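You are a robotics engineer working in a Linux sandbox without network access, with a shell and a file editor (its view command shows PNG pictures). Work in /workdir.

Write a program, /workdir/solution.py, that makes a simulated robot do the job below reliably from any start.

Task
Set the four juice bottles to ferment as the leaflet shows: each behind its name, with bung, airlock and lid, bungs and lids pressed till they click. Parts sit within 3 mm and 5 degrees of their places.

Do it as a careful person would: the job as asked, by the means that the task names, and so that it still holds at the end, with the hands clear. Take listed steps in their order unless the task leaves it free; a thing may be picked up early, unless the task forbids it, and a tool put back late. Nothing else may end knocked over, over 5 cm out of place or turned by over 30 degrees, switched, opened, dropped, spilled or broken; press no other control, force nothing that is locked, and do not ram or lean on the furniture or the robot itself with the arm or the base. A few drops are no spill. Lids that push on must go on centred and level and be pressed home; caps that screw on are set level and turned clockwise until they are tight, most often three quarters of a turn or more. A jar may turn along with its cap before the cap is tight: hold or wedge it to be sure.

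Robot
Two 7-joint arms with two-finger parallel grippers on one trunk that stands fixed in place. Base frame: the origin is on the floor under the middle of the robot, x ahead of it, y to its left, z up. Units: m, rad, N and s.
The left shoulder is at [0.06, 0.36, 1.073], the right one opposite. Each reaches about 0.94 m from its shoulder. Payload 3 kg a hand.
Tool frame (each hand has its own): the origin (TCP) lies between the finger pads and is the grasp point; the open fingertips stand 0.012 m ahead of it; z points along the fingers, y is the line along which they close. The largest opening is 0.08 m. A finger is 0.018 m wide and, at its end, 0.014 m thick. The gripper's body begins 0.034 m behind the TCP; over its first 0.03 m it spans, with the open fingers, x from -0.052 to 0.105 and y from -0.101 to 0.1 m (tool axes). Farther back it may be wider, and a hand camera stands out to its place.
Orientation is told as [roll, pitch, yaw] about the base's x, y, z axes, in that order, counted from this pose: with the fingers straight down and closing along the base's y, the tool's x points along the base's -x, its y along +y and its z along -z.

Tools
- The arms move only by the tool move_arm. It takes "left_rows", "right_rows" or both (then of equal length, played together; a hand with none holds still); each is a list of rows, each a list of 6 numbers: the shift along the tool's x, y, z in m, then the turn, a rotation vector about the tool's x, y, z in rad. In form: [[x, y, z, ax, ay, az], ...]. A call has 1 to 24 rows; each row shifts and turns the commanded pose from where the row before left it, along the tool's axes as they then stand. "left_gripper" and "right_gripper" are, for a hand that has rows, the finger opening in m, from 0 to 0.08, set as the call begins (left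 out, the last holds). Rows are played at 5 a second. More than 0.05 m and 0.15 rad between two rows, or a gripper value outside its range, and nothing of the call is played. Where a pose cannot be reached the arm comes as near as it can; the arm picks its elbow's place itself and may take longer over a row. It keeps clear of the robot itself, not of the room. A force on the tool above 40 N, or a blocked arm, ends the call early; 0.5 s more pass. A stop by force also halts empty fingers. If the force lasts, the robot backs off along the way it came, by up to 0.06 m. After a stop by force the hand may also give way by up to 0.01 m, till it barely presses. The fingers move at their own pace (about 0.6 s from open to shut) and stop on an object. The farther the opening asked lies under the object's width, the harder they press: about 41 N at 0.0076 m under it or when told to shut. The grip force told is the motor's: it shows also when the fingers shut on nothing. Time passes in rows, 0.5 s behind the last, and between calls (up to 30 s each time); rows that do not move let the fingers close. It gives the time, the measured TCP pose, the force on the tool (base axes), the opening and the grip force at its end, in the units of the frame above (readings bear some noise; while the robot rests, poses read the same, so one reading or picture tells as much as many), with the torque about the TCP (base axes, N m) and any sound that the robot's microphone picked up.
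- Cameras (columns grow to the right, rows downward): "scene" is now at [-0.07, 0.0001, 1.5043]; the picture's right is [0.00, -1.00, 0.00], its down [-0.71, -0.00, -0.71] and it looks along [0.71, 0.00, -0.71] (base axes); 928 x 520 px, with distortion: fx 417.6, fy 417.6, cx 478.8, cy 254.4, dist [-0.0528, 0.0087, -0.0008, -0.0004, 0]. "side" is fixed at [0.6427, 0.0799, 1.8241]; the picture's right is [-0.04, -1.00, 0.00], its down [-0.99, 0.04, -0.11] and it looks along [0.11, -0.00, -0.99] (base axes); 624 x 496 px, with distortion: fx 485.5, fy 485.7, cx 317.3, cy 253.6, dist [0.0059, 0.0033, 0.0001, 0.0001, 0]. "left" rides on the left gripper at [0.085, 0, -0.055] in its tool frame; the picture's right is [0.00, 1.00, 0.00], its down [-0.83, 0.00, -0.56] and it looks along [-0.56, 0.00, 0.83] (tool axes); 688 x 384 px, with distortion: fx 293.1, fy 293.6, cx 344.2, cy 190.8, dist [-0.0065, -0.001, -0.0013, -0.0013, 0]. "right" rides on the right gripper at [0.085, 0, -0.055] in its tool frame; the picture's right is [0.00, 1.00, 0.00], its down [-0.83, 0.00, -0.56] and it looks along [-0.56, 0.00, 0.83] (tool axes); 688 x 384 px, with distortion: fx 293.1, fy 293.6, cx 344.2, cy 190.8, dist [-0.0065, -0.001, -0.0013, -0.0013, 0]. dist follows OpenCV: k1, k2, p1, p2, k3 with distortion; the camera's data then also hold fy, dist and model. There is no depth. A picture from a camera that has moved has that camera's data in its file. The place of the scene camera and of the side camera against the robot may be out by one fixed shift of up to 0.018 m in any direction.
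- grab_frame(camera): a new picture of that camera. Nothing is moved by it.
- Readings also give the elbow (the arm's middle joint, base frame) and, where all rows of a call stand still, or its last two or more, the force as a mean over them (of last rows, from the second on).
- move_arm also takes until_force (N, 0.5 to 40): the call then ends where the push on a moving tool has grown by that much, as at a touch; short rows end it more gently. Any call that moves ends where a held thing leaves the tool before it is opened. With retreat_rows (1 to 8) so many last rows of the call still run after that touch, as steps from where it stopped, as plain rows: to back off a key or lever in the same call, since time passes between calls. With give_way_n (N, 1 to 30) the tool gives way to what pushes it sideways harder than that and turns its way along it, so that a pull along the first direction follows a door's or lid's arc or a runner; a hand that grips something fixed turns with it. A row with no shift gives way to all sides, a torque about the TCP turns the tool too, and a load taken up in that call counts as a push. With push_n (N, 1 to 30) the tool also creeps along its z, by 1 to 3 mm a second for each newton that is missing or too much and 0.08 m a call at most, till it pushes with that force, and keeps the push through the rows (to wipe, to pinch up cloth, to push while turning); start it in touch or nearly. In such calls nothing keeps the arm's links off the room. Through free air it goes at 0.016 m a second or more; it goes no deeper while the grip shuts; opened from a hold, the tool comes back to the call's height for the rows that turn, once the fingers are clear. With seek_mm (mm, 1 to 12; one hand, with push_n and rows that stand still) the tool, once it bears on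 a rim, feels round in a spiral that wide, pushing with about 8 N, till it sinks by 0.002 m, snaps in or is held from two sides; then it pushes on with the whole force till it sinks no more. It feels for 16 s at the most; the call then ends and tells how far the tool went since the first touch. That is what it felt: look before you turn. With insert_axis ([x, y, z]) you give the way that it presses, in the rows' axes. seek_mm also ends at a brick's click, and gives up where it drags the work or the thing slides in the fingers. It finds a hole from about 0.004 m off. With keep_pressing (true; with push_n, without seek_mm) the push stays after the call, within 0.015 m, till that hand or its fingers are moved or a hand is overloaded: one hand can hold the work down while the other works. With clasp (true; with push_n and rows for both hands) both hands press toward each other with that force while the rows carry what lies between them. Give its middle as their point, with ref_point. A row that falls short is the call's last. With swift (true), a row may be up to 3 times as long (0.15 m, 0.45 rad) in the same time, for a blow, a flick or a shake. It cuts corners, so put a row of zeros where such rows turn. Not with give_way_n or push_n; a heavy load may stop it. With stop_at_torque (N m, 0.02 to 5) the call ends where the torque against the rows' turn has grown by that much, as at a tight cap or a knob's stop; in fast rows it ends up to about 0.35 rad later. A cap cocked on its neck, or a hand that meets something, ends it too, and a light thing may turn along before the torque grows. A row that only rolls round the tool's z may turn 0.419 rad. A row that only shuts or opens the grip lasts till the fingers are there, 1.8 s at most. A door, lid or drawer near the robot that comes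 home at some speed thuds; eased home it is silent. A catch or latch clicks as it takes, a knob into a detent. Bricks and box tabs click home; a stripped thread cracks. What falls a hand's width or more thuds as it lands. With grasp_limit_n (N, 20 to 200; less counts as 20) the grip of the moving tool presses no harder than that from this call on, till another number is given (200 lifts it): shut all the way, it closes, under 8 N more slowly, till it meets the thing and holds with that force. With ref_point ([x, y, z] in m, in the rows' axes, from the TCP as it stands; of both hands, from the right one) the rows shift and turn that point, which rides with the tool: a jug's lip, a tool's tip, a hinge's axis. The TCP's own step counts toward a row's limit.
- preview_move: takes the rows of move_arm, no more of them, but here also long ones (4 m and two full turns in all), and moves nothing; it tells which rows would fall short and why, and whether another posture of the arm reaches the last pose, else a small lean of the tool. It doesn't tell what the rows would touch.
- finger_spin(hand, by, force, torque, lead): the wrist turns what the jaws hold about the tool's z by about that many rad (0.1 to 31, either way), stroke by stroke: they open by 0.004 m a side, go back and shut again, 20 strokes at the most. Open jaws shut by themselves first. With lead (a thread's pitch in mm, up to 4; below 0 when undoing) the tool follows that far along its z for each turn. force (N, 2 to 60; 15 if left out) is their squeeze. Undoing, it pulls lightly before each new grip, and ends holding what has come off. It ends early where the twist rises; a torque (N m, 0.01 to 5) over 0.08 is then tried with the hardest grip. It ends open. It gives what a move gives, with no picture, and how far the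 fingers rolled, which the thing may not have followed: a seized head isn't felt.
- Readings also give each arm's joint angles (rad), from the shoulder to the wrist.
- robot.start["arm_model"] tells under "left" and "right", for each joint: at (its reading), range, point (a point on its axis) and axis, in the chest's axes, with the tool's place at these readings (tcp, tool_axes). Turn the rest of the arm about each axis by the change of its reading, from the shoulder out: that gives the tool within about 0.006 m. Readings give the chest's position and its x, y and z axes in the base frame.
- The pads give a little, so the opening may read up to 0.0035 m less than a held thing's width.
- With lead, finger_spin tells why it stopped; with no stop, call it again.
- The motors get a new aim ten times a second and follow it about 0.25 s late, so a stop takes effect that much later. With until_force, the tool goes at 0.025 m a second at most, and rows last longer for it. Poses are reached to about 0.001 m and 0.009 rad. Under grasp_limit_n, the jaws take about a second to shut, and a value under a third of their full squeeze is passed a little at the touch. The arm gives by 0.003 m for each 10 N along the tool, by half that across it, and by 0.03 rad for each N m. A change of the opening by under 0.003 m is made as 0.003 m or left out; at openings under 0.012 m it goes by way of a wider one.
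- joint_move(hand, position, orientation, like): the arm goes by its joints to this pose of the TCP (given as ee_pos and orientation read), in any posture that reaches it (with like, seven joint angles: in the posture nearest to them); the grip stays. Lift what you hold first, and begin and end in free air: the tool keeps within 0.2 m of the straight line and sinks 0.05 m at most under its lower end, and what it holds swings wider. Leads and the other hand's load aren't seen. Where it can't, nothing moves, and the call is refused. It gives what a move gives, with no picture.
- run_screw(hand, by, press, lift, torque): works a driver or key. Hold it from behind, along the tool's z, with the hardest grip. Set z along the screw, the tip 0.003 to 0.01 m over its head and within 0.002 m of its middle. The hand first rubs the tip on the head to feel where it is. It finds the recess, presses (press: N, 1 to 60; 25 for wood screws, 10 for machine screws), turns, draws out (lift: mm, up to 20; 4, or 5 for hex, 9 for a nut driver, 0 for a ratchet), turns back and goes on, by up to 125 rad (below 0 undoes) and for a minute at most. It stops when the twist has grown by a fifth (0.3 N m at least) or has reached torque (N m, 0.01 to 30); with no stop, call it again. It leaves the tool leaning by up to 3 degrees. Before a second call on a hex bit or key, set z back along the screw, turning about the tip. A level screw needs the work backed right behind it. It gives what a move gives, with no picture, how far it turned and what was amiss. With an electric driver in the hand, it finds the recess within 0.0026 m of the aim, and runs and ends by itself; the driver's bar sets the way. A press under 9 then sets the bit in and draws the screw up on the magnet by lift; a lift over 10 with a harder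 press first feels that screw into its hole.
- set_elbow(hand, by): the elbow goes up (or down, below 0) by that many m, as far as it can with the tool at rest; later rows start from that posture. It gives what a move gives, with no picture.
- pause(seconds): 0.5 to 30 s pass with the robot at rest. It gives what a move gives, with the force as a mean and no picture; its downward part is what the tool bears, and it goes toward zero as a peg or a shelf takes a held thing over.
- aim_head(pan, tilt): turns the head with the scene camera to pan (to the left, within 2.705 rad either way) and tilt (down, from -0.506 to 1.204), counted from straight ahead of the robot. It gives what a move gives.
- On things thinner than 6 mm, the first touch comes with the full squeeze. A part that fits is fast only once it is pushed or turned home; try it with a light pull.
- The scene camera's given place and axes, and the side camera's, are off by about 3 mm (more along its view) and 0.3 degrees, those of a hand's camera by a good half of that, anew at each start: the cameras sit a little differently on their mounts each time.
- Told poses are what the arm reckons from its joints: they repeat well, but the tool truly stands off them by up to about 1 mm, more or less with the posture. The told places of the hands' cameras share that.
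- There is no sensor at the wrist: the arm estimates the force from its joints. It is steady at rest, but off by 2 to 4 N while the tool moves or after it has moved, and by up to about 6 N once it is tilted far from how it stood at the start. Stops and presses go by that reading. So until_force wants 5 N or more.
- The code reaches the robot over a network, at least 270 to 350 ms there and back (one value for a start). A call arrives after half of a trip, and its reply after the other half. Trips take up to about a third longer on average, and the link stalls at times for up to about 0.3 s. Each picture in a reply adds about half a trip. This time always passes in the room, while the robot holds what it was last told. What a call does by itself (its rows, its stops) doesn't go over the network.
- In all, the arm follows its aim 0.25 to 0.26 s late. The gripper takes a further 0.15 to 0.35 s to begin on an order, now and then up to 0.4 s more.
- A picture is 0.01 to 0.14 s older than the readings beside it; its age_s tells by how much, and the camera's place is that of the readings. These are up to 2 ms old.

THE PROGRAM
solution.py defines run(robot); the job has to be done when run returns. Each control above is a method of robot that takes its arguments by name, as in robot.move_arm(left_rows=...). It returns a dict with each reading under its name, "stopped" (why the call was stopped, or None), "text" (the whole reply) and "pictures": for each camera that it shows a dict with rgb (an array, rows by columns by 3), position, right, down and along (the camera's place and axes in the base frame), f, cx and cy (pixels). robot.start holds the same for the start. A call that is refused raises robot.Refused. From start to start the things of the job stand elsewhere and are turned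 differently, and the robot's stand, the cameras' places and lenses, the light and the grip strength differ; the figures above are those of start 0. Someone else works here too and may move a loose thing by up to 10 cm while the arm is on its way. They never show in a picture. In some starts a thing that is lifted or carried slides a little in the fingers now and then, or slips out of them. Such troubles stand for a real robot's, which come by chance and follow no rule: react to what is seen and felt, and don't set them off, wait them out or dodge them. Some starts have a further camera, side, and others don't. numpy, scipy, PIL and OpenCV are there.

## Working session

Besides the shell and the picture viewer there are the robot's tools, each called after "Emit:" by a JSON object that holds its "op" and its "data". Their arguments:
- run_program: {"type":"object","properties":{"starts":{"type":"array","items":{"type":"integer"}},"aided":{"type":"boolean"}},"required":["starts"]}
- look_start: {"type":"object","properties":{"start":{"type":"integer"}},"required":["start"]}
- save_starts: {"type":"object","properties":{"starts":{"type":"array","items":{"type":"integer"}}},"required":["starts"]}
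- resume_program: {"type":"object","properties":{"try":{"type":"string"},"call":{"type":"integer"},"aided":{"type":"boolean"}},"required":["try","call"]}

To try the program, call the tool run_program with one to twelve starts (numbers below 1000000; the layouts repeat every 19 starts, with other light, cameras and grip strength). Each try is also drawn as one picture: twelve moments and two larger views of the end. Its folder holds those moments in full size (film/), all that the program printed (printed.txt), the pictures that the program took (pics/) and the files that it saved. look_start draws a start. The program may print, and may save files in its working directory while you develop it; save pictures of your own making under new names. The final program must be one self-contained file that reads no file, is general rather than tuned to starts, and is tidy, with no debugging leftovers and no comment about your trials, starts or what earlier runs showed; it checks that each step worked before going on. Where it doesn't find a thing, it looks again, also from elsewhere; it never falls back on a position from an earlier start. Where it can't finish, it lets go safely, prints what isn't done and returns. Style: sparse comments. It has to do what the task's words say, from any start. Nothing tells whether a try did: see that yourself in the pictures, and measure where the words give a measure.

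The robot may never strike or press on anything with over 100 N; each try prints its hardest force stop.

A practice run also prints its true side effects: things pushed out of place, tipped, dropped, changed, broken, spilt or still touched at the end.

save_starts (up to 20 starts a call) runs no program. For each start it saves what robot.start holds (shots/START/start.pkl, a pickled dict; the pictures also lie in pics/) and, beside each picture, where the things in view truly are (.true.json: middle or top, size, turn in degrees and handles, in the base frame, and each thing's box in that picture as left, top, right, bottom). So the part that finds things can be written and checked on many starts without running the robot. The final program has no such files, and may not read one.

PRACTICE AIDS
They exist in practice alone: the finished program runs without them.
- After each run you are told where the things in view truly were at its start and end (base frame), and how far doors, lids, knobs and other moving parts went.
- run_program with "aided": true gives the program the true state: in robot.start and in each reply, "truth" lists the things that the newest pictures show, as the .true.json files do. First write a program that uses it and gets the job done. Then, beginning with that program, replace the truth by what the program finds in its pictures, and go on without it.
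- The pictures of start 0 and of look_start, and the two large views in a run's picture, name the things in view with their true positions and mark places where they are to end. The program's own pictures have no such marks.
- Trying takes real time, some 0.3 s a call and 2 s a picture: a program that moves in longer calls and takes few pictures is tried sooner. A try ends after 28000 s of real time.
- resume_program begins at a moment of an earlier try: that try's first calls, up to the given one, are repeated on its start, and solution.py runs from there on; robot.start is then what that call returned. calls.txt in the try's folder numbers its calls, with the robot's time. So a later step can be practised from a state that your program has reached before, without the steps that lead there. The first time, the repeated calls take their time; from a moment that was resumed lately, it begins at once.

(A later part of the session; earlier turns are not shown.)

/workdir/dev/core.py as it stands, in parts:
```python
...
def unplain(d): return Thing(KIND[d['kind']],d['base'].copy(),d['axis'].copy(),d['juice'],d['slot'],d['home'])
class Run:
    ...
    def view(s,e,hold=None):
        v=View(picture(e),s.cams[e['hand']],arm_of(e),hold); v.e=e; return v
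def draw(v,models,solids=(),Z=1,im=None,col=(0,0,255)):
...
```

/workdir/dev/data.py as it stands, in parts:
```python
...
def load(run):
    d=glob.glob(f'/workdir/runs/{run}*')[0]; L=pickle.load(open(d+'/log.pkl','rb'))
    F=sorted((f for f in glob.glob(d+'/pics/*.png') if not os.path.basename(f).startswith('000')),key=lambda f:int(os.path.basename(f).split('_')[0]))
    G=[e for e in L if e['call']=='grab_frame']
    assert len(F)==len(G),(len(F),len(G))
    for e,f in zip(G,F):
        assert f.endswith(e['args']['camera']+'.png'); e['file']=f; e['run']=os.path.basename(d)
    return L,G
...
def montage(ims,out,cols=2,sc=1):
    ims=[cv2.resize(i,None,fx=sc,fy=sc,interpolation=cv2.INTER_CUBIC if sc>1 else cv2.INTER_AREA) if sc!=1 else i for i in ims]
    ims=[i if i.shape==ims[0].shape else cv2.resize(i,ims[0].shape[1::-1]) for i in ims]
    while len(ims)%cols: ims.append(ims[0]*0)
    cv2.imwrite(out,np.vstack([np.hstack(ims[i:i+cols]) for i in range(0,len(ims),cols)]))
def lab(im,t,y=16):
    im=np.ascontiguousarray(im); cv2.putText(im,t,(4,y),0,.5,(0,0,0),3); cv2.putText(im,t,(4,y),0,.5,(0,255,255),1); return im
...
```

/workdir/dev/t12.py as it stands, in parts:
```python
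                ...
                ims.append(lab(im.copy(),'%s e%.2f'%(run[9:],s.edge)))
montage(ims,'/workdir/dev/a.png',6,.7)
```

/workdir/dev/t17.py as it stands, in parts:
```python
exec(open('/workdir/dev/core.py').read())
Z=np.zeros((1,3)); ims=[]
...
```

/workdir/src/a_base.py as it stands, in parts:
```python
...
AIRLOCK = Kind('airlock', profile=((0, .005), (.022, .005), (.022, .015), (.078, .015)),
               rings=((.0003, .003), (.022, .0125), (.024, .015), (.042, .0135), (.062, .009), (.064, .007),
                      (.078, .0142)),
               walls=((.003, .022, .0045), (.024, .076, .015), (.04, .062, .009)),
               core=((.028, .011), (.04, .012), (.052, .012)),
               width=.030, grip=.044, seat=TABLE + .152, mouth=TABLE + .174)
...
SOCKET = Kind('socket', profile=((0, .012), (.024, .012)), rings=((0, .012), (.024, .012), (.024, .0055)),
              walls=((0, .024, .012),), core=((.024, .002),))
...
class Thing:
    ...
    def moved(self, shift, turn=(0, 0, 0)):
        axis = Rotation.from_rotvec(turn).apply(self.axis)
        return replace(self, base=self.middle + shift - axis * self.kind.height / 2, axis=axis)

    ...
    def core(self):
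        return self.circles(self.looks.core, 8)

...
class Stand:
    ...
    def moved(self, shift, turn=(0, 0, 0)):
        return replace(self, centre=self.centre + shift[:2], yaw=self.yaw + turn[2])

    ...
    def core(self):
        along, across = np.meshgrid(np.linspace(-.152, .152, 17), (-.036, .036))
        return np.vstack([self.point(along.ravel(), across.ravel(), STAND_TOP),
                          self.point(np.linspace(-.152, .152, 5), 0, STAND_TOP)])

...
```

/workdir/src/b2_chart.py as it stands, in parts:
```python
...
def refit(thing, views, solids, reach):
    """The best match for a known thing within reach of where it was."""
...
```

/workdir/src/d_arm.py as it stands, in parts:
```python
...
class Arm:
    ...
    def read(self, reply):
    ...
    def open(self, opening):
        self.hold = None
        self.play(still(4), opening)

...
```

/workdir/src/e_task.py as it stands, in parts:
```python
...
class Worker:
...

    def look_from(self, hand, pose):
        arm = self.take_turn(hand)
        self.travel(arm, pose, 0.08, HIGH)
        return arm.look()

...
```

```bash
cd /workdir; grep -E "TROUBLE|!!|NOT HOME|SILENT|BLOCKED|SLID|GONE|BUG|CHART" runs/012_*/notes.txt | cut -c10-230
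```

```text
start133/notes.txt:[14 26s] CHART 6 21s stand (array([747.2,  46.3]), np.float64(44.7)) missing [0, 0, 0, 0] stacked 0 [('airlock', array([ 737.5, -336.6,  735. ]), array([  0.5, -10. ,   0. ]))]
start133/notes.txt:[191 371s] !! set_elbow None short []
start133/notes.txt:[290 568s] !! set_elbow None short []
start133/notes.txt:[384 740s] CHART 6 4s stand (array([747.6,  46.2]), np.float64(44.7)) missing [0, 0, 0, 0] stacked 16 []
start134/notes.txt:[14 25s] CHART 6 25s stand (array([716.7, -31. ]), np.float64(149.7)) missing [0, 0, 0, 0] stacked 0 [('airlock', array([ 684.9, -409.5,  735. ]), array([ 6.6, -7.5,  0. ]))]
start134/notes.txt:[97 215s]   GONE bung None 1 e0.15 f0.98 s1.0 moved [0. 0. 0.] dz -6.5 tilt 0 err ?
start134/notes.txt:[97 215s] TROUBLE the bung is not where it was
start134/notes.txt:[111 242s] CHART 6 5s stand (array([716.4, -30.1]), np.float64(149.5)) missing [0, 0, 0, 0] stacked 4 [('airlock', array([ 685.1, -409.7,  735. ]), array([ 6.5, -7.6,  0. ]))]
start134/notes.txt:[213 451s] !! set_elbow None short []
start134/notes.txt:[378 757s] CHART 6 4s stand (array([716.8, -30.1]), np.float64(149.6)) missing [0, 0, 0, 0] stacked 16 []
start137/notes.txt:[14 27s] CHART 6 22s stand (array([690.6,   2.5]), np.float64(167.3)) missing [0, 0, 0, 0] stacked 0 []
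start137/notes.txt:[190 389s] !! move_arm stopped in row 5 (right hand): the held thing left the tool; the commanded pose is now the measured one  [([0.6106, -0.3359, 0.8366], [0.026, 0.532, 0.016, 1.916, 0.005, 1.047, 0.
start137/notes.txt:[190 389s] TROUBLE the part slipped out
start137/notes.txt:[204 416s] CHART 6 5s stand (array([690.5,   2.7]), np.float64(167.2)) missing [0, 0, 0, 0] stacked 8 []
start137/notes.txt:[380 751s] CHART 6 5s stand (array([690.6,   2.9]), np.float64(167.2)) missing [0, 0, 0, 0] stacked 16 []
start139/notes.txt:[14 27s] CHART 6 20s stand (array([780.6,  37.1]), np.float64(56.4)) missing [0, 0, 0, 0] stacked 0 []
start139/notes.txt:[379 764s] CHART 6 5s stand (array([780.8,  36.4]), np.float64(56.2)) missing [0, 0, 0, 0] stacked 16 []
start141/notes.txt:[14 26s] CHART 6 20s stand (array([737.7,  71.7]), np.float64(-0.2)) missing [0, 0, 0, 0] stacked 0 [('airlock', array([ 681.6, -384.3,  735. ]), array([ 3.8, -9.2,  0. ]))]
start141/notes.txt:[92 189s] !! set_elbow None short []
start141/notes.txt:[194 393s] !! set_elbow None short []
start141/notes.txt:[382 766s] CHART 6 5s stand (array([737.6,  71.6]), np.float64(-0.2)) missing [0, 0, 0, 0] stacked 16 []
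start143/notes.txt:[14 24s] CHART 6 17s stand (array([699.3,  -2.8]), np.float64(172.4)) missing [0, 0, 0, 0] stacked 0 []
start143/notes.txt:[351 655s] CHART 6 6s stand (array([698.7,  -2.2]), np.float64(172.4)) missing [0, 0, 0, 0] stacked 16 []
start144/notes.txt:[14 26s] CHART 6 16s stand (array([729.7, 161.5]), np.float64(175.4)) missing [0, 0, 0, 0] stacked 0 []
start144/notes.txt:[234 483s] !! set_elbow None short []
start144/notes.txt:[312 642s]   GONE lid None 1 e0.12 f0.01 s1.0 moved [0. 0. 0.] dz 0.5 tilt 0 err ?
start144/notes.txt:[312 642s] TROUBLE the lid is not where it was
start144/notes.txt:[326 669s] CHART 6 5s stand (array([730.2, 161.4]), np.float64(175.3)) missing [0, 0, 0, 0] stacked 13 []
start144/notes.txt:[404 827s] !! set_elbow None short []
start144/notes.txt:[408 832s] CHART 6 4s stand (array([730.3, 161.8]), np.float64(175.4)) missing [0, 0, 0, 0] stacked 16 []
start145/notes.txt:[14 24s] CHART 6 14s stand (array([756. ,  40.8]), np.float64(22.7)) missing [0, 0, 0, 0] stacked 0 [('airlock', array([ 715.7, -240.3,  743. ]), array([-0.2, 10. ,  0. ]))]
start145/notes.txt:[122 242s] !! move_arm stopped in row 7 (right hand): the held thing left the tool; the commanded pose is now the measured one  [([0.7916, -0.063, 0.8827], [0.33, 0.85, 0.106, 1.36, -0.443, 0.682, 0.892
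start145/notes.txt:[122 242s] TROUBLE the part slipped out
start145/notes.txt:[136 267s] CHART 6 8s stand (array([755.8,  40.9]), np.float64(22.7)) missing [0, 0, 0, 0] stacked 5 [('airlock', array([ 701.9, -240.9,  742. ]), array([-0.2, 10. ,  0. ])), ('bung', array([826. , -93.
start145/notes.txt:[161 334s] !! set_elbow None short []
start145/notes.txt:[165 338s]   GONE bottle 0 1 e0.21 f0.19 s0.4 moved [0. 0. 0.] dz -0.3 tilt 0 err [-0.7  0.1 -0. ] tilt 0
start145/notes.txt:[165 338s] TROUBLE the bottle is not where it was
start145/notes.txt:[184 380s] CHART 6 5s stand (array([755.7,  40.9]), np.float64(22.7)) missing [0, 0, 0, 0] stacked 5 [('airlock', array([ 701.5, -240.6,  743. ]), array([-0.2, 10. ,  0. ])), ('bung', array([ 767.9, -43
start145/notes.txt:[285 596s]   SLID airlock e0.29 [-1.5  0.   2.5] pitch -0.0 w 0.0289 err [-2.5  1.6  1.7] tilt 2
start145/notes.txt:[476 964s] CHART 6 4s stand (array([756.2,  40.8]), np.float64(22.7)) missing [0, 0, 0, 0] stacked 16 []
start146/notes.txt:[14 26s] CHART 6 30s stand (array([684.9, -88. ]), np.float64(40.4)) missing [0, 0, 0, 0] stacked 0 [('airlock', array([ 569.5, -358.4,  735. ]), array([-7.9,  6.1,  0. ]))]
start146/notes.txt:[356 690s] CHART 6 6s stand (array([685.4, -88.1]), np.float64(40.3)) missing [0, 0, 0, 0] stacked 16 []
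start148/notes.txt:[14 25s] CHART 6 16s stand (array([ 749.7, -117.9]), np.float64(19.5)) missing [0, 0, 0, 0] stacked 0 []
start148/notes.txt:[360 714s] CHART 6 4s stand (array([ 749.6, -118.1]), np.float64(19.4)) missing [0, 0, 0, 0] stacked 16 []
start149/notes.txt:[14 24s] CHART 6 34s stand (array([732. ,  49.6]), np.float64(42.3)) missing [0, 0, 0, 0] stacked 0 [('airlock', array([ 678.2, -322.2,  735. ]), array([-4.4, -9. ,  0. ]))]
start149/notes.txt:[216 458s] !! set_elbow None short []
start149/notes.txt:[310 642s]   GONE lid None 1 e0.04 f0.01 s1.0 moved [0. 0. 0.] dz -0.0 tilt 0 err ?
start149/notes.txt:[310 642s] TROUBLE the lid is not where it was
start149/notes.txt:[324 668s] CHART 6 5s stand (array([731.8,  49.6]), np.float64(42.3)) missing [0, 0, 0, 0] stacked 14 []
start149/notes.txt:[353 725s] TROUBLE the fingers met something
start149/notes.txt:[367 750s] CHART 6 4s stand (array([731.8,  49.8]), np.float64(42.3)) missing [0, 0, 0, 0] stacked 15 []
start149/notes.txt:[371 766s] !! move_arm stopped in row 5 (right hand): the force on the tool passed its limit at 40 N (the readings are from after the stop); the commanded pose is now the measured one  [([0.8231, -0.250
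start149/notes.txt:[371 766s] TROUBLE stopped in row 5 (right hand): the force on the tool passed its limit at 40 N (the readings are from after the stop); the commanded pose is now the measured one
start149/notes.txt:[385 791s] CHART 6 4s stand (array([731.8,  50.1]), np.float64(42.4)) missing [0, 0, 0, 0] stacked 15 []
start149/notes.txt:[389 806s] !! move_arm stopped in row 5 (right hand): the force on the tool passed its limit at 40 N (the readings are from after the stop); the commanded pose is now the measured one  [([0.8246, -0.250
start149/notes.txt:[389 806s] TROUBLE stopped in row 5 (right hand): the force on the tool passed its limit at 40 N (the readings are from after the stop); the commanded pose is now the measured one
start149/notes.txt:[404 833s] CHART 6 4s stand (array([731.8,  49.9]), np.float64(42.3)) missing [0, 0, 0, 0] stacked 15 []
start149/notes.txt:[439 902s] CHART 6 4s stand (array([731.8,  49.7]), np.float64(42.3)) missing [0, 0, 0, 0] stacked 16 []
start151/notes.txt:[14 24s] CHART 6 29s stand (array([702. ,  92.1]), np.float64(164.2)) missing [0, 0, 0, 0] stacked 0 [('airlock', array([ 716.1, -339.4,  735. ]), array([-5.1, -8.6,  0. ]))]
start151/notes.txt:[361 710s] CHART 6 5s stand (array([702.2,  92.3]), np.float64(164.1)) missing [0, 0, 0, 0] stacked 16 []
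```

```bash
cd /workdir; n=$(grep -n "fingers met" runs/012_start149/notes.txt | head -1 | cut -d: -f1); sed -n "$((n-18)),$((n+45))p" runs/012_start149/notes.txt | cut -c1-260; ls runs/012_start149; cat dev/lg.py
```

```text
[324 668s] JOB lid right 1 True cost 0.2 [ 705.8 -215.1  741.5] tilt 0 -0 head 40 30 open 0.051
[327 681s]   see lid None 1 e0.58 f0.99 s1.0 moved [ 0.  -0.6  0. ] dz 0.4 tilt 0 err [-0.1  0.2 -0.5] tilt 0
[329 684s]   see lid None 1 e0.62 f0.97 s1.0 moved [-0.   0.1  0. ] dz 0.2 tilt 0 err [-0.2  0.3 -0.5] tilt 0
[329 684s]   see lid None 2 e0.60 f0.98 s2.0 moved [0.1 0.  0. ] dz 0.1 tilt 0 err [-0.1  0.4 -0.5] tilt 0
[334 692s]   hold lid e0.61 [ 0.1  0.  -0.6] pitch -0.1 w 0.0357 err [-0.4  0.   0.8] tilt 0
[336 696s]   hold lid e0.45 [0.  0.  0.1] pitch 0.0 w 0.0357 err [-0.2 -0.2 -0.3] tilt 0
[336 696s]   see airlock 1 1 e0.48 f0.99 s1.0 moved [ 0.5 -0.2 -0. ] dz -0.5 tilt 0 err [ 0.6  1.1 -0. ] tilt 0
[338 699s]   hold lid e0.50 [ 0.  -0.  -0.1] pitch -0.0 w 0.0357 err [-0.6  0.2  0.4] tilt 0
[338 699s]   see airlock 1 1 e0.36 f0.99 s0.9 moved [-0.7 -0.4 -0. ] dz 0.7 tilt 0 err [-0.1  0.7 -0. ] tilt 0
[338 699s]   see airlock 1 2 e0.41 f0.99 s1.9 moved [ 0.4  0.3 -0. ] dz -0.3 tilt 1 err [ 0.3  1.  -0. ] tilt 0
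[340 704s]   lower True 2 left 2.0 F [ 0.1  0.6 -0.2]
[343 709s] heard snap
[344 711s]   press [0, 15, 20, 2]
[347 715s]   see lid 1 1 e0.68 f0.99 s1.0 moved [-1.   0.1 -0.7] dz 1.1 tilt 0 err [ 0.3  0.1 -0.5] tilt 0
[347 715s] JOB lid right 0 True cost 0.5 [ 824.3 -250.1  742.9] tilt 10 10 head -20 30 open 0.051
[349 719s]   see lid None 1 e0.63 f0.95 s1.0 moved [ 0.5 -0.8  0. ] dz 0.5 tilt 0 err [-0.2  0.1 -0.5] tilt 0
[351 722s]   see lid None 1 e0.63 f0.95 s1.0 moved [0.1 0.2 0. ] dz 0.5 tilt 0 err [-0.1  0.3  0.5] tilt 0
[351 722s]   see lid None 2 e0.62 f0.95 s2.0 moved [-0.1 -0.   0. ] dz 0.6 tilt 0 err [-0.2  0.3  0.5] tilt 0
[353 725s] TROUBLE the fingers met something
[367 750s] CHART 6 4s stand (array([731.8,  49.8]), np.float64(42.3)) missing [0, 0, 0, 0] stacked 15 []
[367 750s] JOB lid right 0 True cost 1.5 [ 824.9 -249.9  742.9] tilt 10 10 head 40 30 open 0.051
[370 763s]   see lid None 1 e0.55 f0.95 s1.0 moved [ 0.4 -0.7  0. ] dz 0.5 tilt 0 err [ 0.3  0.3 -0.5] tilt 0
[371 766s] !! move_arm stopped in row 5 (right hand): the force on the tool passed its limit at 40 N (the readings are from after the stop); the commanded pose is now the measured one  [([0.8231, -0.2509, 0.7658], [-0.099, 1.089, 0.316, 1.253, -0.271, 0.7, -0.
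[371 766s] TROUBLE stopped in row 5 (right hand): the force on the tool passed its limit at 40 N (the readings are from after the stop); the commanded pose is now the measured one
[385 791s] CHART 6 4s stand (array([731.8,  50.1]), np.float64(42.4)) missing [0, 0, 0, 0] stacked 15 []
[385 791s] JOB lid right 0 True cost 2.5 [ 825.  -249.9  742.9] tilt 10 10 head 10 30 open 0.051
[388 804s]   see lid None 1 e0.61 f0.99 s1.0 moved [ 0.4 -0.4  0. ] dz 0.1 tilt 0 err [ 0.4  0.7 -0.5] tilt 0
[389 806s] !! move_arm stopped in row 5 (right hand): the force on the tool passed its limit at 40 N (the readings are from after the stop); the commanded pose is now the measured one  [([0.8246, -0.2507, 0.7656], [0.024, 1.061, 0.159, 1.267, -0.206, 0.663, 0.
[389 806s] TROUBLE stopped in row 5 (right hand): the force on the tool passed its limit at 40 N (the readings are from after the stop); the commanded pose is now the measured one
[404 833s] CHART 6 4s stand (array([731.8,  49.9]), np.float64(42.3)) missing [0, 0, 0, 0] stacked 15 []
[404 833s] JOB lid right 0 True cost 3.8 [ 824.9 -250.1  742.9] tilt 10 10 head -50 30 open 0.051
[407 845s]   see lid None 1 e0.58 f0.94 s1.0 moved [ 0.  -0.6  0. ] dz 1.0 tilt 0 err [-0.1  0.3 -0.5] tilt 0
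[409 848s]   see lid None 1 e0.63 f0.92 s0.9 moved [-0.1  0.1  0. ] dz 0.6 tilt 0 err [-0.1  0.5 -0.5] tilt 0
[409 848s]   see lid None 2 e0.58 f0.94 s1.9 moved [ 0.2 -0.3  0. ] dz 0.4 tilt 0 err [ 0.1  0.2 -0.5] tilt 0
[414 857s]   hold lid e0.60 [ 0.1  0.  -0.5] pitch -0.1 w 0.0357 err [0.1 0.5 0.4] tilt 0
[416 861s]   hold lid e0.50 [-0.  -0.   0.2] pitch 0.1 w 0.0357 err [ 0.3 -0.2  0.1] tilt 1
[416 861s]   see airlock 0 1 e0.54 f0.95 s1.0 moved [-0.5 -0.7 -0. ] dz -0.1 tilt 0 err [ 0.1  0.4 -0. ] tilt 0
[418 863s]   hold lid e0.51 [ 0.1 -0.  -0.1] pitch -0.0 w 0.0357 err [-0.3  0.2  0.2] tilt 0
[418 863s]   see airlock 0 1 e0.40 f0.99 s0.9 moved [-0.1 -0.2 -0. ] dz 0.5 tilt 1 err [-0.   0.3 -0. ] tilt 0
[418 863s]   see airlock 0 2 e0.47 f0.99 s1.9 moved [ 0.  0. -0.] dz 0.3 tilt 1 err [-0.   0.3 -0. ] tilt 0
[420 868s]   lower True 2 left 1.9 F [ 1.5 -0.5  1.5]
[422 872s] heard snap
[423 874s]   press [1, 15, 0]
[426 878s]   see lid 0 1 e0.69 f0.99 s1.0 moved [ 0.3 -0.3 -0.6] dz 1.0 tilt 0 err [ 0.4  0.6 -0.5] tilt 0
[439 902s] CHART 6 4s stand (array([731.8,  49.7]), np.float64(42.3)) missing [0, 0, 0, 0] stacked 16 []
[440 909s] end, real 1406 s
calls.txt
film
film.png
log.pkl
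notes.txt
pics
printed.txt
solution.py
import pickle,sys,numpy as np,glob
np.set_printoptions(precision=4,suppress=True,linewidth=220)
d=glob.glob(f'/workdir/runs/{sys.argv[1]}*')[0]; L=pickle.load(open(d+'/log.pkl','rb')); a,b=map(int,sys.argv[2:4])
for e in L:
    if a<=e['n']<=b:
        r=e['reply']; A=e['args']
        if e['call']=='grab_frame':
            s=''
            if 'thing' in e and 'truth' in r:
                k=e['thing']['kind']; c=[t for t in r['truth'] if (k in t['name'].split()[-1])]
                if c: t=min(c,key=lambda t:np.linalg.norm(t['centre']-e['p'])); s=(t['centre'],t['tilt'],t['yaw'])
            print(e['n'],'   pic',e.get('tag'),s); continue
        h='left' if 'left_rows' in A or A.get('hand')=='left' else 'right'
        print(e['n'],r['clock'],A,r[h+'_ee_pos'],'F',r.get(h+'_mean force') or r[h+'_ft_force'],'w',r[h+'_grip_width'],r[h+'_finger_force'],r.get('heard') or '',(r['stopped'] or '')[:70])
```

```bash
cd /workdir; python3 - <<'E'
exec(open('/workdir/dev/core.py').read())
r=Run('012_start149')
for e in r.G:
    if e.get('charts'):
        print(e['n'],[tuple((1000*t['base'][:2]).round()) for t in e['charts'][-1]['things'] if t['kind']=='socket'].__repr__().replace('np.float64',''))
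ims=[]
for e in r.G:
    if e['n'] in (349,351,370,388):
        v=r.view(e); T=[unplain(t) for t in e['things']]; ims.append(lab(draw(v,T,T),str(e['n'])))
E=[e for e in r.G if 354<e['n']<=367 and e['tag']=='look_from']
for e in E[:2]:
    v=r.view(e); T=[unplain(t) for t in E[-1]['charts'][-1]['things']]; ims.append(lab(draw(v,T,T),str(e['n'])))
montage(ims,'/workdir/dev/a.png',2,1)
E
```

```text
14 [((768.0), (-280.0)), ((831.0), (-282.0)), ((642.0), (-276.0)), ((705.0), (-278.0))]
324 [((641.0), (-275.0)), ((704.0), (-277.0))]
367 [((705.0), (-277.0)), ((642.0), (-276.0))]
385 [((705.0), (-277.0)), ((642.0), (-275.0))]
404 [((642.0), (-275.0)), ((705.0), (-277.0))]
439 [((642.0), (-276.0)), ((705.0), (-277.0))]
```

View /workdir/dev/a.png

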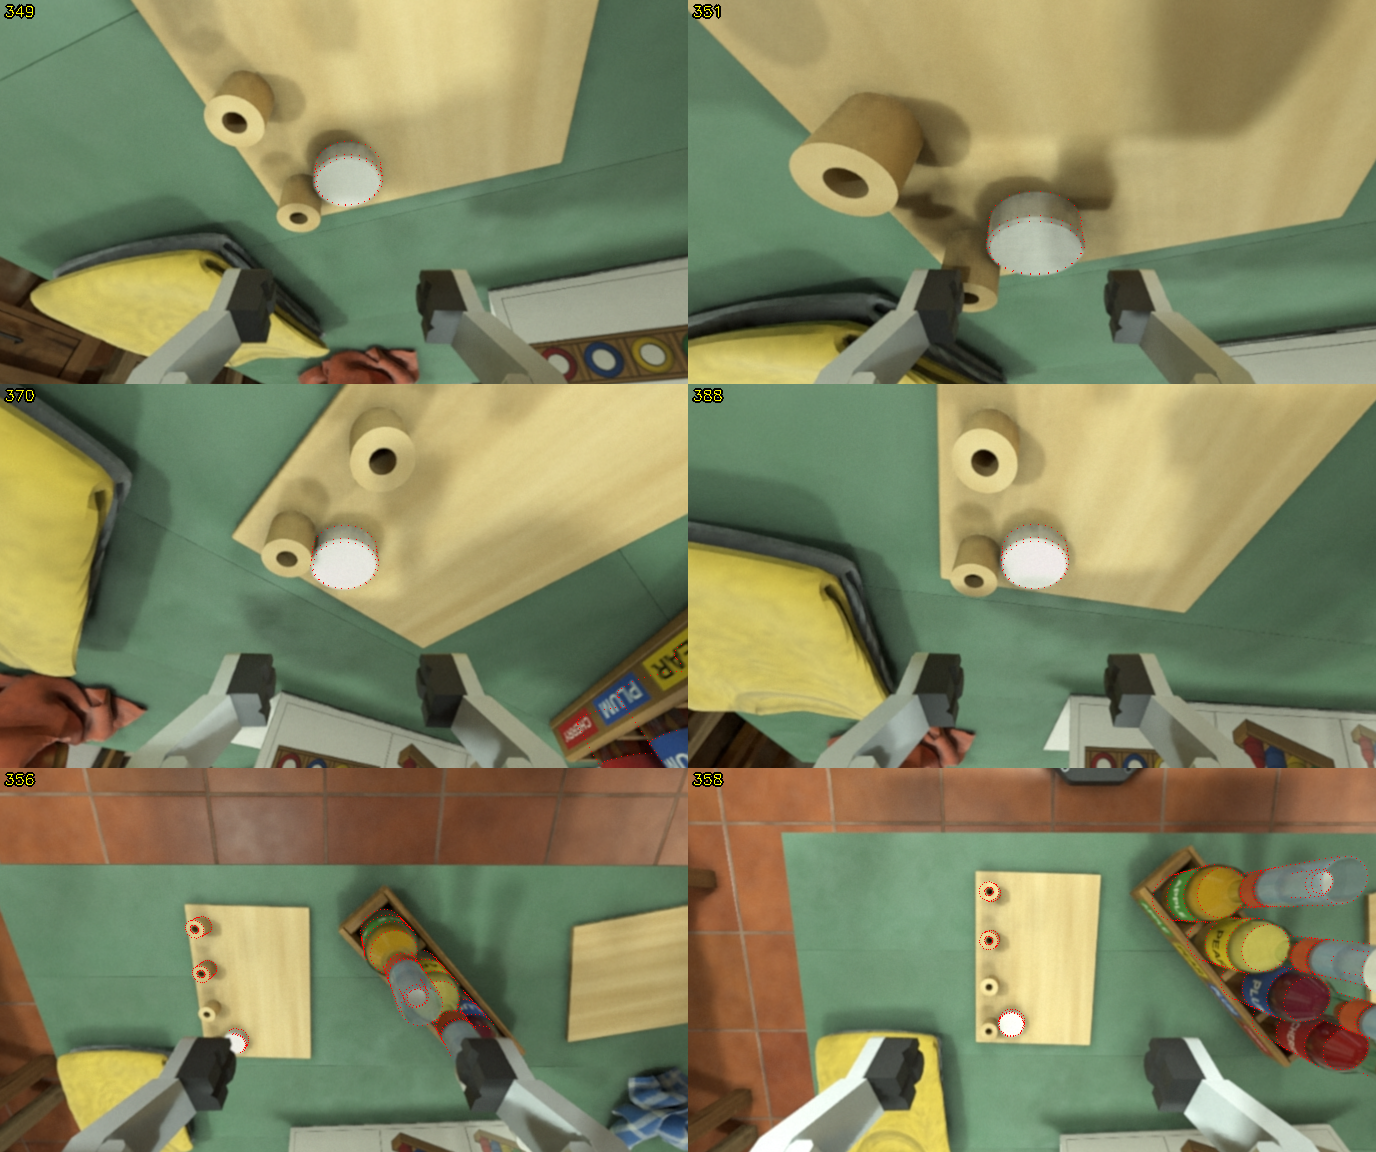

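```bash
cd /workdir; cat > dev/t18.py <<'E'
exec(open('/workdir/dev/core.py').read())
for run in sys.argv[1:]:
    r=Run(run); C=[i for i,e in enumerate(r.G) if e.get('charts')]
    allS=[]
    for i in C:
        for t in r.G[i]['charts'][-1]['things']:
            if t['kind']=='socket' and not any(np.linalg.norm(t['base']-s.base)<.01 for s in allS): allS.append(unplain(t))
    o=[]
    for i in (C[0],C[-1]):
        V=[r.view(e) for e in r.G[i-5:i+1]]; T=[unplain(t) for t in r.G[i]['charts'][-1]['things']]; so=[t for t in T if t.kind is not SOCKET]
        o.append(str(sum(t.kind is SOCKET for t in T)))
        for s in allS:
            if not any(t.kind is AIRLOCK and np.linalg.norm((t.base-s.base)[:2])<.01 for t in T):
                m=refit(s,V,so,.006); o.append('e%.2f/f%.2f'%(m.edge,m.fill))
        if i==C[-1]:
            m=[refit(s.moved(np.array([0,.04,0])),V,so,.006).edge for s in allS]; o.append('false %.2f'%max(m))
    print(run[9:],len(allS),*o)
E
(python3 dev/t18.py 012_start1{33,34,37,39,41,43} > /tmp/a & python3 dev/t18.py 012_start1{44,45,46,48,49,51} > /tmp/b; wait); cat /tmp/a /tmp/b; python3 - <<'E'
import pickle,numpy as np
L=pickle.load(open('/workdir/runs/012_start145/log.pkl','rb')); last=None
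for e in L:
    if e['call']=='grab_frame' and e['n']<200:
        a=[t['centre'] for t in e['reply'].get('truth',[]) if 'airlock' in t['name'] and 'lid' not in t['name'] and t['tilt']>45]
        if a and a!=last: print(e['n'],e.get('tag'),a); last=a
E
awk -F'[][ ]' '$2>=90 && $2<=200' runs/012_start145/notes.txt | cut -c1-170
```

```text
133 4 4 e0.48/f0.66 2 e0.50/f0.65 e0.55/f0.37 e0.54/f0.37 e0.51/f0.73 false 0.06
134 4 4 e0.49/f0.69 3 e0.43/f0.67 e0.46/f0.50 e0.46/f0.52 e0.43/f0.66 false 0.07
137 4 4 4 e0.47/f0.80 e0.47/f0.71 e0.48/f0.46 e0.50/f0.58 false 0.06
139 4 4 3 e0.41/f0.33 e0.39/f0.69 e0.41/f0.43 e0.39/f0.57 false 0.04
141 4 4 e0.53/f0.78 3 e0.46/f0.77 e0.51/f0.48 e0.50/f0.54 e0.49/f0.73 false 0.06
143 4 4 2 e0.50/f0.49 e0.48/f0.73 e0.47/f0.69 e0.51/f0.49 false 0.07
144 4 4 3 e0.49/f0.77 e0.51/f0.66 e0.53/f0.46 e0.54/f0.64 false 0.07
145 4 4 e0.51/f0.52 2 e0.53/f0.23 e0.52/f0.22 e0.49/f0.47 e0.48/f0.54 false 0.06
146 4 4 e0.53/f0.74 3 e0.46/f0.49 e0.50/f0.68 e0.48/f0.51 e0.51/f0.79 false 0.09
148 4 4 3 e0.50/f0.60 e0.52/f0.38 e0.51/f0.57 e0.50/f0.48 false 0.06
149 4 4 e0.56/f0.71 2 e0.55/f0.34 e0.53/f0.29 e0.51/f0.69 e0.50/f0.64 false 0.06
151 3 3 2 e0.47/f0.63 e0.52/f0.30 e0.48/f0.59 false 0.04
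3 look_from [[0.714, -0.242, 0.743]]
98 check_hold [[0.7, -0.242, 0.743]]
[91 178s]   see bung None 1 e0.61 f0.92 s1.0 moved [-0.3 -0.6  0. ] dz -0.1 tilt 0 err [0.2 0.2 0. ] tilt 0
[93 181s]   see bung None 1 e0.58 f0.86 s1.0 moved [-0.6 -0.1  0. ] dz 0.1 tilt 0 err [-0.4  0.1  0. ] tilt 0
[93 181s]   see bung None 2 e0.58 f0.89 s2.0 moved [ 0.5 -0.   0. ] dz -0.1 tilt 0 err [0.  0.1 0. ] tilt 0
[98 191s]   hold bung e0.53 [-0. -0. -0.] pitch -0.1 w 0.0238 err [ 1.   0.3 -0.3] tilt 0
[100 195s]   hold bung e0.52 [0. 0. 0.] pitch -0.0 w 0.0238 err [ 0.6 -0.2 -0.4] tilt 0
[100 195s]   see bottle 3 1 e0.55 f0.76 s0.8 moved [ 0.1  0.1 -0. ] dz -0.1 tilt 0 err [ 0.6  0.5 -0. ] tilt 0
[102 198s]   hold bung e0.59 [ 0.1  0.  -0. ] pitch -0.0 w 0.0285 err [ 0.6 -0.2 -0.3] tilt 0
[102 198s]   see bottle 3 1 e0.60 f0.74 s0.8 moved [-0.2  0.1  0. ] dz 0.3 tilt 0 err [ 0.3  0.7 -0. ] tilt 0
[102 198s]   see bottle 3 2 e0.57 f0.76 s1.5 moved [ 0. -0. -0.] dz 0.2 tilt 0 err [ 0.4  0.7 -0. ] tilt 0
[104 203s]   lower True 2 left 1.0 F [-0.9 -1.2  3. ]
[107 209s] heard snap
[108 211s]   press [3, 15, 20, -3]
[111 215s]   see bung 3 1 e0.69 f0.97 s0.8 moved [-0.1  1.2 -0.2] dz 0.3 tilt 0 err [ 0.2  0.3 -0. ] tilt 0
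[111 215s] JOB bung right 2 True cost 2.2 [ 794.2 -172.3  756.9] tilt 20 20 head -50 30 open 0.044
[114 227s]   see bung None 1 e0.68 f0.98 s1.0 moved [-0.3 -1.2  0. ] dz -1.0 tilt 0 err [ 0.9 -0.4  0. ] tilt 0
[116 229s]   see bung None 1 e0.61 f0.93 s0.5 moved [ 0.4 -1.   0. ] dz -1.5 tilt 0 err [ 1.3 -1.4  0. ] tilt 0
[116 229s]   see bung None 2 e0.64 f0.98 s1.5 moved [-0.6  1.   0. ] dz -0.7 tilt 0 err [ 0.7 -0.4  0. ] tilt 0
[121 239s]   hold bung e0.51 [ 0.2 -0.   0.3] pitch -0.1 w 0.023 err [-0.2 -0.8 -0.4] tilt 0
[122 242s] !! move_arm stopped in row 7 (right hand): the held thing left the tool; the commanded pose is now the measured one  [([0.7916, -0.063, 0.8827], [0.33, 0.85, 0
[122 242s] heard thud
[122 242s] TROUBLE the part slipped out
[136 267s] CHART 6 8s stand (array([755.8,  40.9]), np.float64(22.7)) missing [0, 0, 0, 0] stacked 5 [('airlock', array([ 701.9, -240.9,  742. ]), array([-0.2, 10. ,  0. 
[136 267s] JOB bung right None True cost 12.4 [831.9 -94.6 738.9] tilt 15 15 head 4 60 open 0.048
[139 285s]   see bung None 1 e0.64 f0.98 s1.0 moved [-2.4 -0.3 -0. ] dz 0.0 tilt 90 err [-1.4  0.2  0.9] tilt 90
[141 288s]   see bung None 1 e0.57 f0.88 s1.0 moved [-0.1 -0.1 -0.2] dz 0.0 tilt 90 err [-1.5  0.1  0.8] tilt 90
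[141 288s]   see bung None 2 e0.60 f0.94 s2.0 moved [ 0.2  0.1 -0.1] dz 0.0 tilt 90 err [-1.3  0.1  0.7] tilt 90
[149 308s]   see bung None 1 e0.65 f0.98 s1.0 moved [-1.4  0.7  0.1] dz 0.0 tilt 90 err [-1.1 -0.2  0.9] tilt 90
[149 308s] JOB bung right 0 True cost 11.5 [ 776.6 -428.1  738.6] tilt -25 65 head 49 130 open 0.044
[151 312s]   see bung None 1 e0.68 f0.98 s1.0 moved [0.8 0.9 0.1] dz 0.0 tilt 90 err [-0.3  0.7  1. ] tilt 90
[153 314s]   see bung None 1 e0.64 f0.98 s1.0 moved [-0.1 -0.4 -0. ] dz 0.0 tilt 90 err [-0.4  0.2  1. ] tilt 90
[153 314s]   see bung None 2 e0.63 f0.99 s2.0 moved [ 0.1  0.1 -0. ] dz 0.0 tilt 90 err [-0.4  0.4  0.9] tilt 90
[158 325s]   hold bung e0.32 [ 0.3 -0.   0.5] pitch -0.1 w 0.0242 err [0.2 0.  0.2] tilt 90
[161 334s] !! set_elbow None short []
[163 336s]   hold bung e0.27 [-0.1 -0.   0. ] pitch -0.0 w 0.0242 err [-0.  -1.2 -0.7] tilt 0
[163 336s]   see bottle 0 1 e0.33 f0.40 s0.3 moved [-1.8  0.2  0. ] dz -0.4 tilt 0 err [-0.7  0.1 -0. ] tilt 0
[165 338s]   hold bung e0.21 [0.4 0.  0. ] pitch 0.0 w 0.0289 err [ 0.1 -1.2 -0.8] tilt 0
[165 338s]   GONE bottle 0 1 e0.21 f0.19 s0.4 moved [0. 0. 0.] dz -0.3 tilt 0 err [-0.7  0.1 -0. ] tilt 0
[165 338s] TROUBLE the bottle is not where it was
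[168 351s]   lower True 2 left 0.6 F [ 0.9 -0.2 -2. ]
[184 380s] CHART 6 5s stand (array([755.7,  40.9]), np.float64(22.7)) missing [0, 0, 0, 0] stacked 5 [('airlock', array([ 701.5, -240.6,  743. ]), array([-0.2, 10. ,  0. 
[184 380s] JOB bung right None True cost 10.9 [ 771.9 -431.2  742. ] tilt 0 0 head 243 -60 open 0.048
[187 396s]   see bung None 1 e0.64 f0.98 s1.0 moved [-1.  -0.7 -0. ] dz 0.0 tilt 90 err [-0.1  0.6  1. ] tilt 90
[189 399s]   see bung None 1 e0.53 f0.98 s1.0 moved [ 0.4  0.5 -0.1] dz 0.0 tilt 90 err [0.2 1.2 0.9] tilt 90
[189 399s]   see bung None 2 e0.55 f0.99 s2.0 moved [-0.3 -0.3 -0.1] dz 0.0 tilt 90 err [-0.   0.8  0.8] tilt 90
[197 418s]   see bung None 1 e0.56 f0.95 s1.0 moved [-1.1 -0.9 -0. ] dz 0.0 tilt 90 err [-0.5  0.7  0.9] tilt 90
[197 418s] JOB bung right 2 True cost 1.5 [ 689.9 -460.5  738.6] tilt -50 40 head 106 70 open 0.044
[200 430s]   see bung None 1 e0.62 f0.98 s1.0 moved [-0.4  0.2  0. ] dz 0.0 tilt 90 err [-0.9  0.9  1. ] tilt 90
```

```bash
cd /workdir; awk -F'[][ ]' '$2>=88 && $2<=90' runs/012_start145/notes.txt | grep JOB; python3 dev/lg.py 012_start145 92 98 | cut -c1-200; python3 - <<'E'
exec(open('/workdir/dev/core.py').read())
r=Run('012_start145'); ims=[]
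for e in r.G:
    if e['n'] in (91,93,98,114):
        v=r.view(e); T=[unplain(t) for t in e['things']]; ims.append(lab(draw(v,T,T),str(e['n'])))
montage(ims,'/workdir/dev/a.png',2,1)
E
```

```text
[89 173s] JOB bung left 3 True cost 3.1 [ 668.5 -172.2  756.9] tilt 20 20 head -10 -20 open 0.044
92 180.9 {'left_rows': 5} [0.6681, -0.1726, 0.7765] F [0.21, 0.21, -2.1] w 0.0437 0.1  
93    pic grasp 
94 182.5 {'left_rows': 1} [0.6681, -0.1725, 0.7766] F [0.8, 0.9, -1.8] w 0.0437 0.0  
95 184.8 {'left_rows': 7, 'until_force': 7} [0.6679, -0.1732, 0.7571] F [0.6, -0.1, -1.2] w 0.0437 0.0  
96 189.2 {'left_rows': 8, 'grasp_limit_n': 20, 'left_gripper': 0.0} [0.6678, -0.173, 0.7571] F [0.65, -0.07, -1.09] w 0.0238 18.2  
97 191.0 {'left_rows': 5} [0.6678, -0.1727, 0.8068] F [-0.41, 0.12, -1.15] w 0.0238 17.8  
98    pic check_hold 
```

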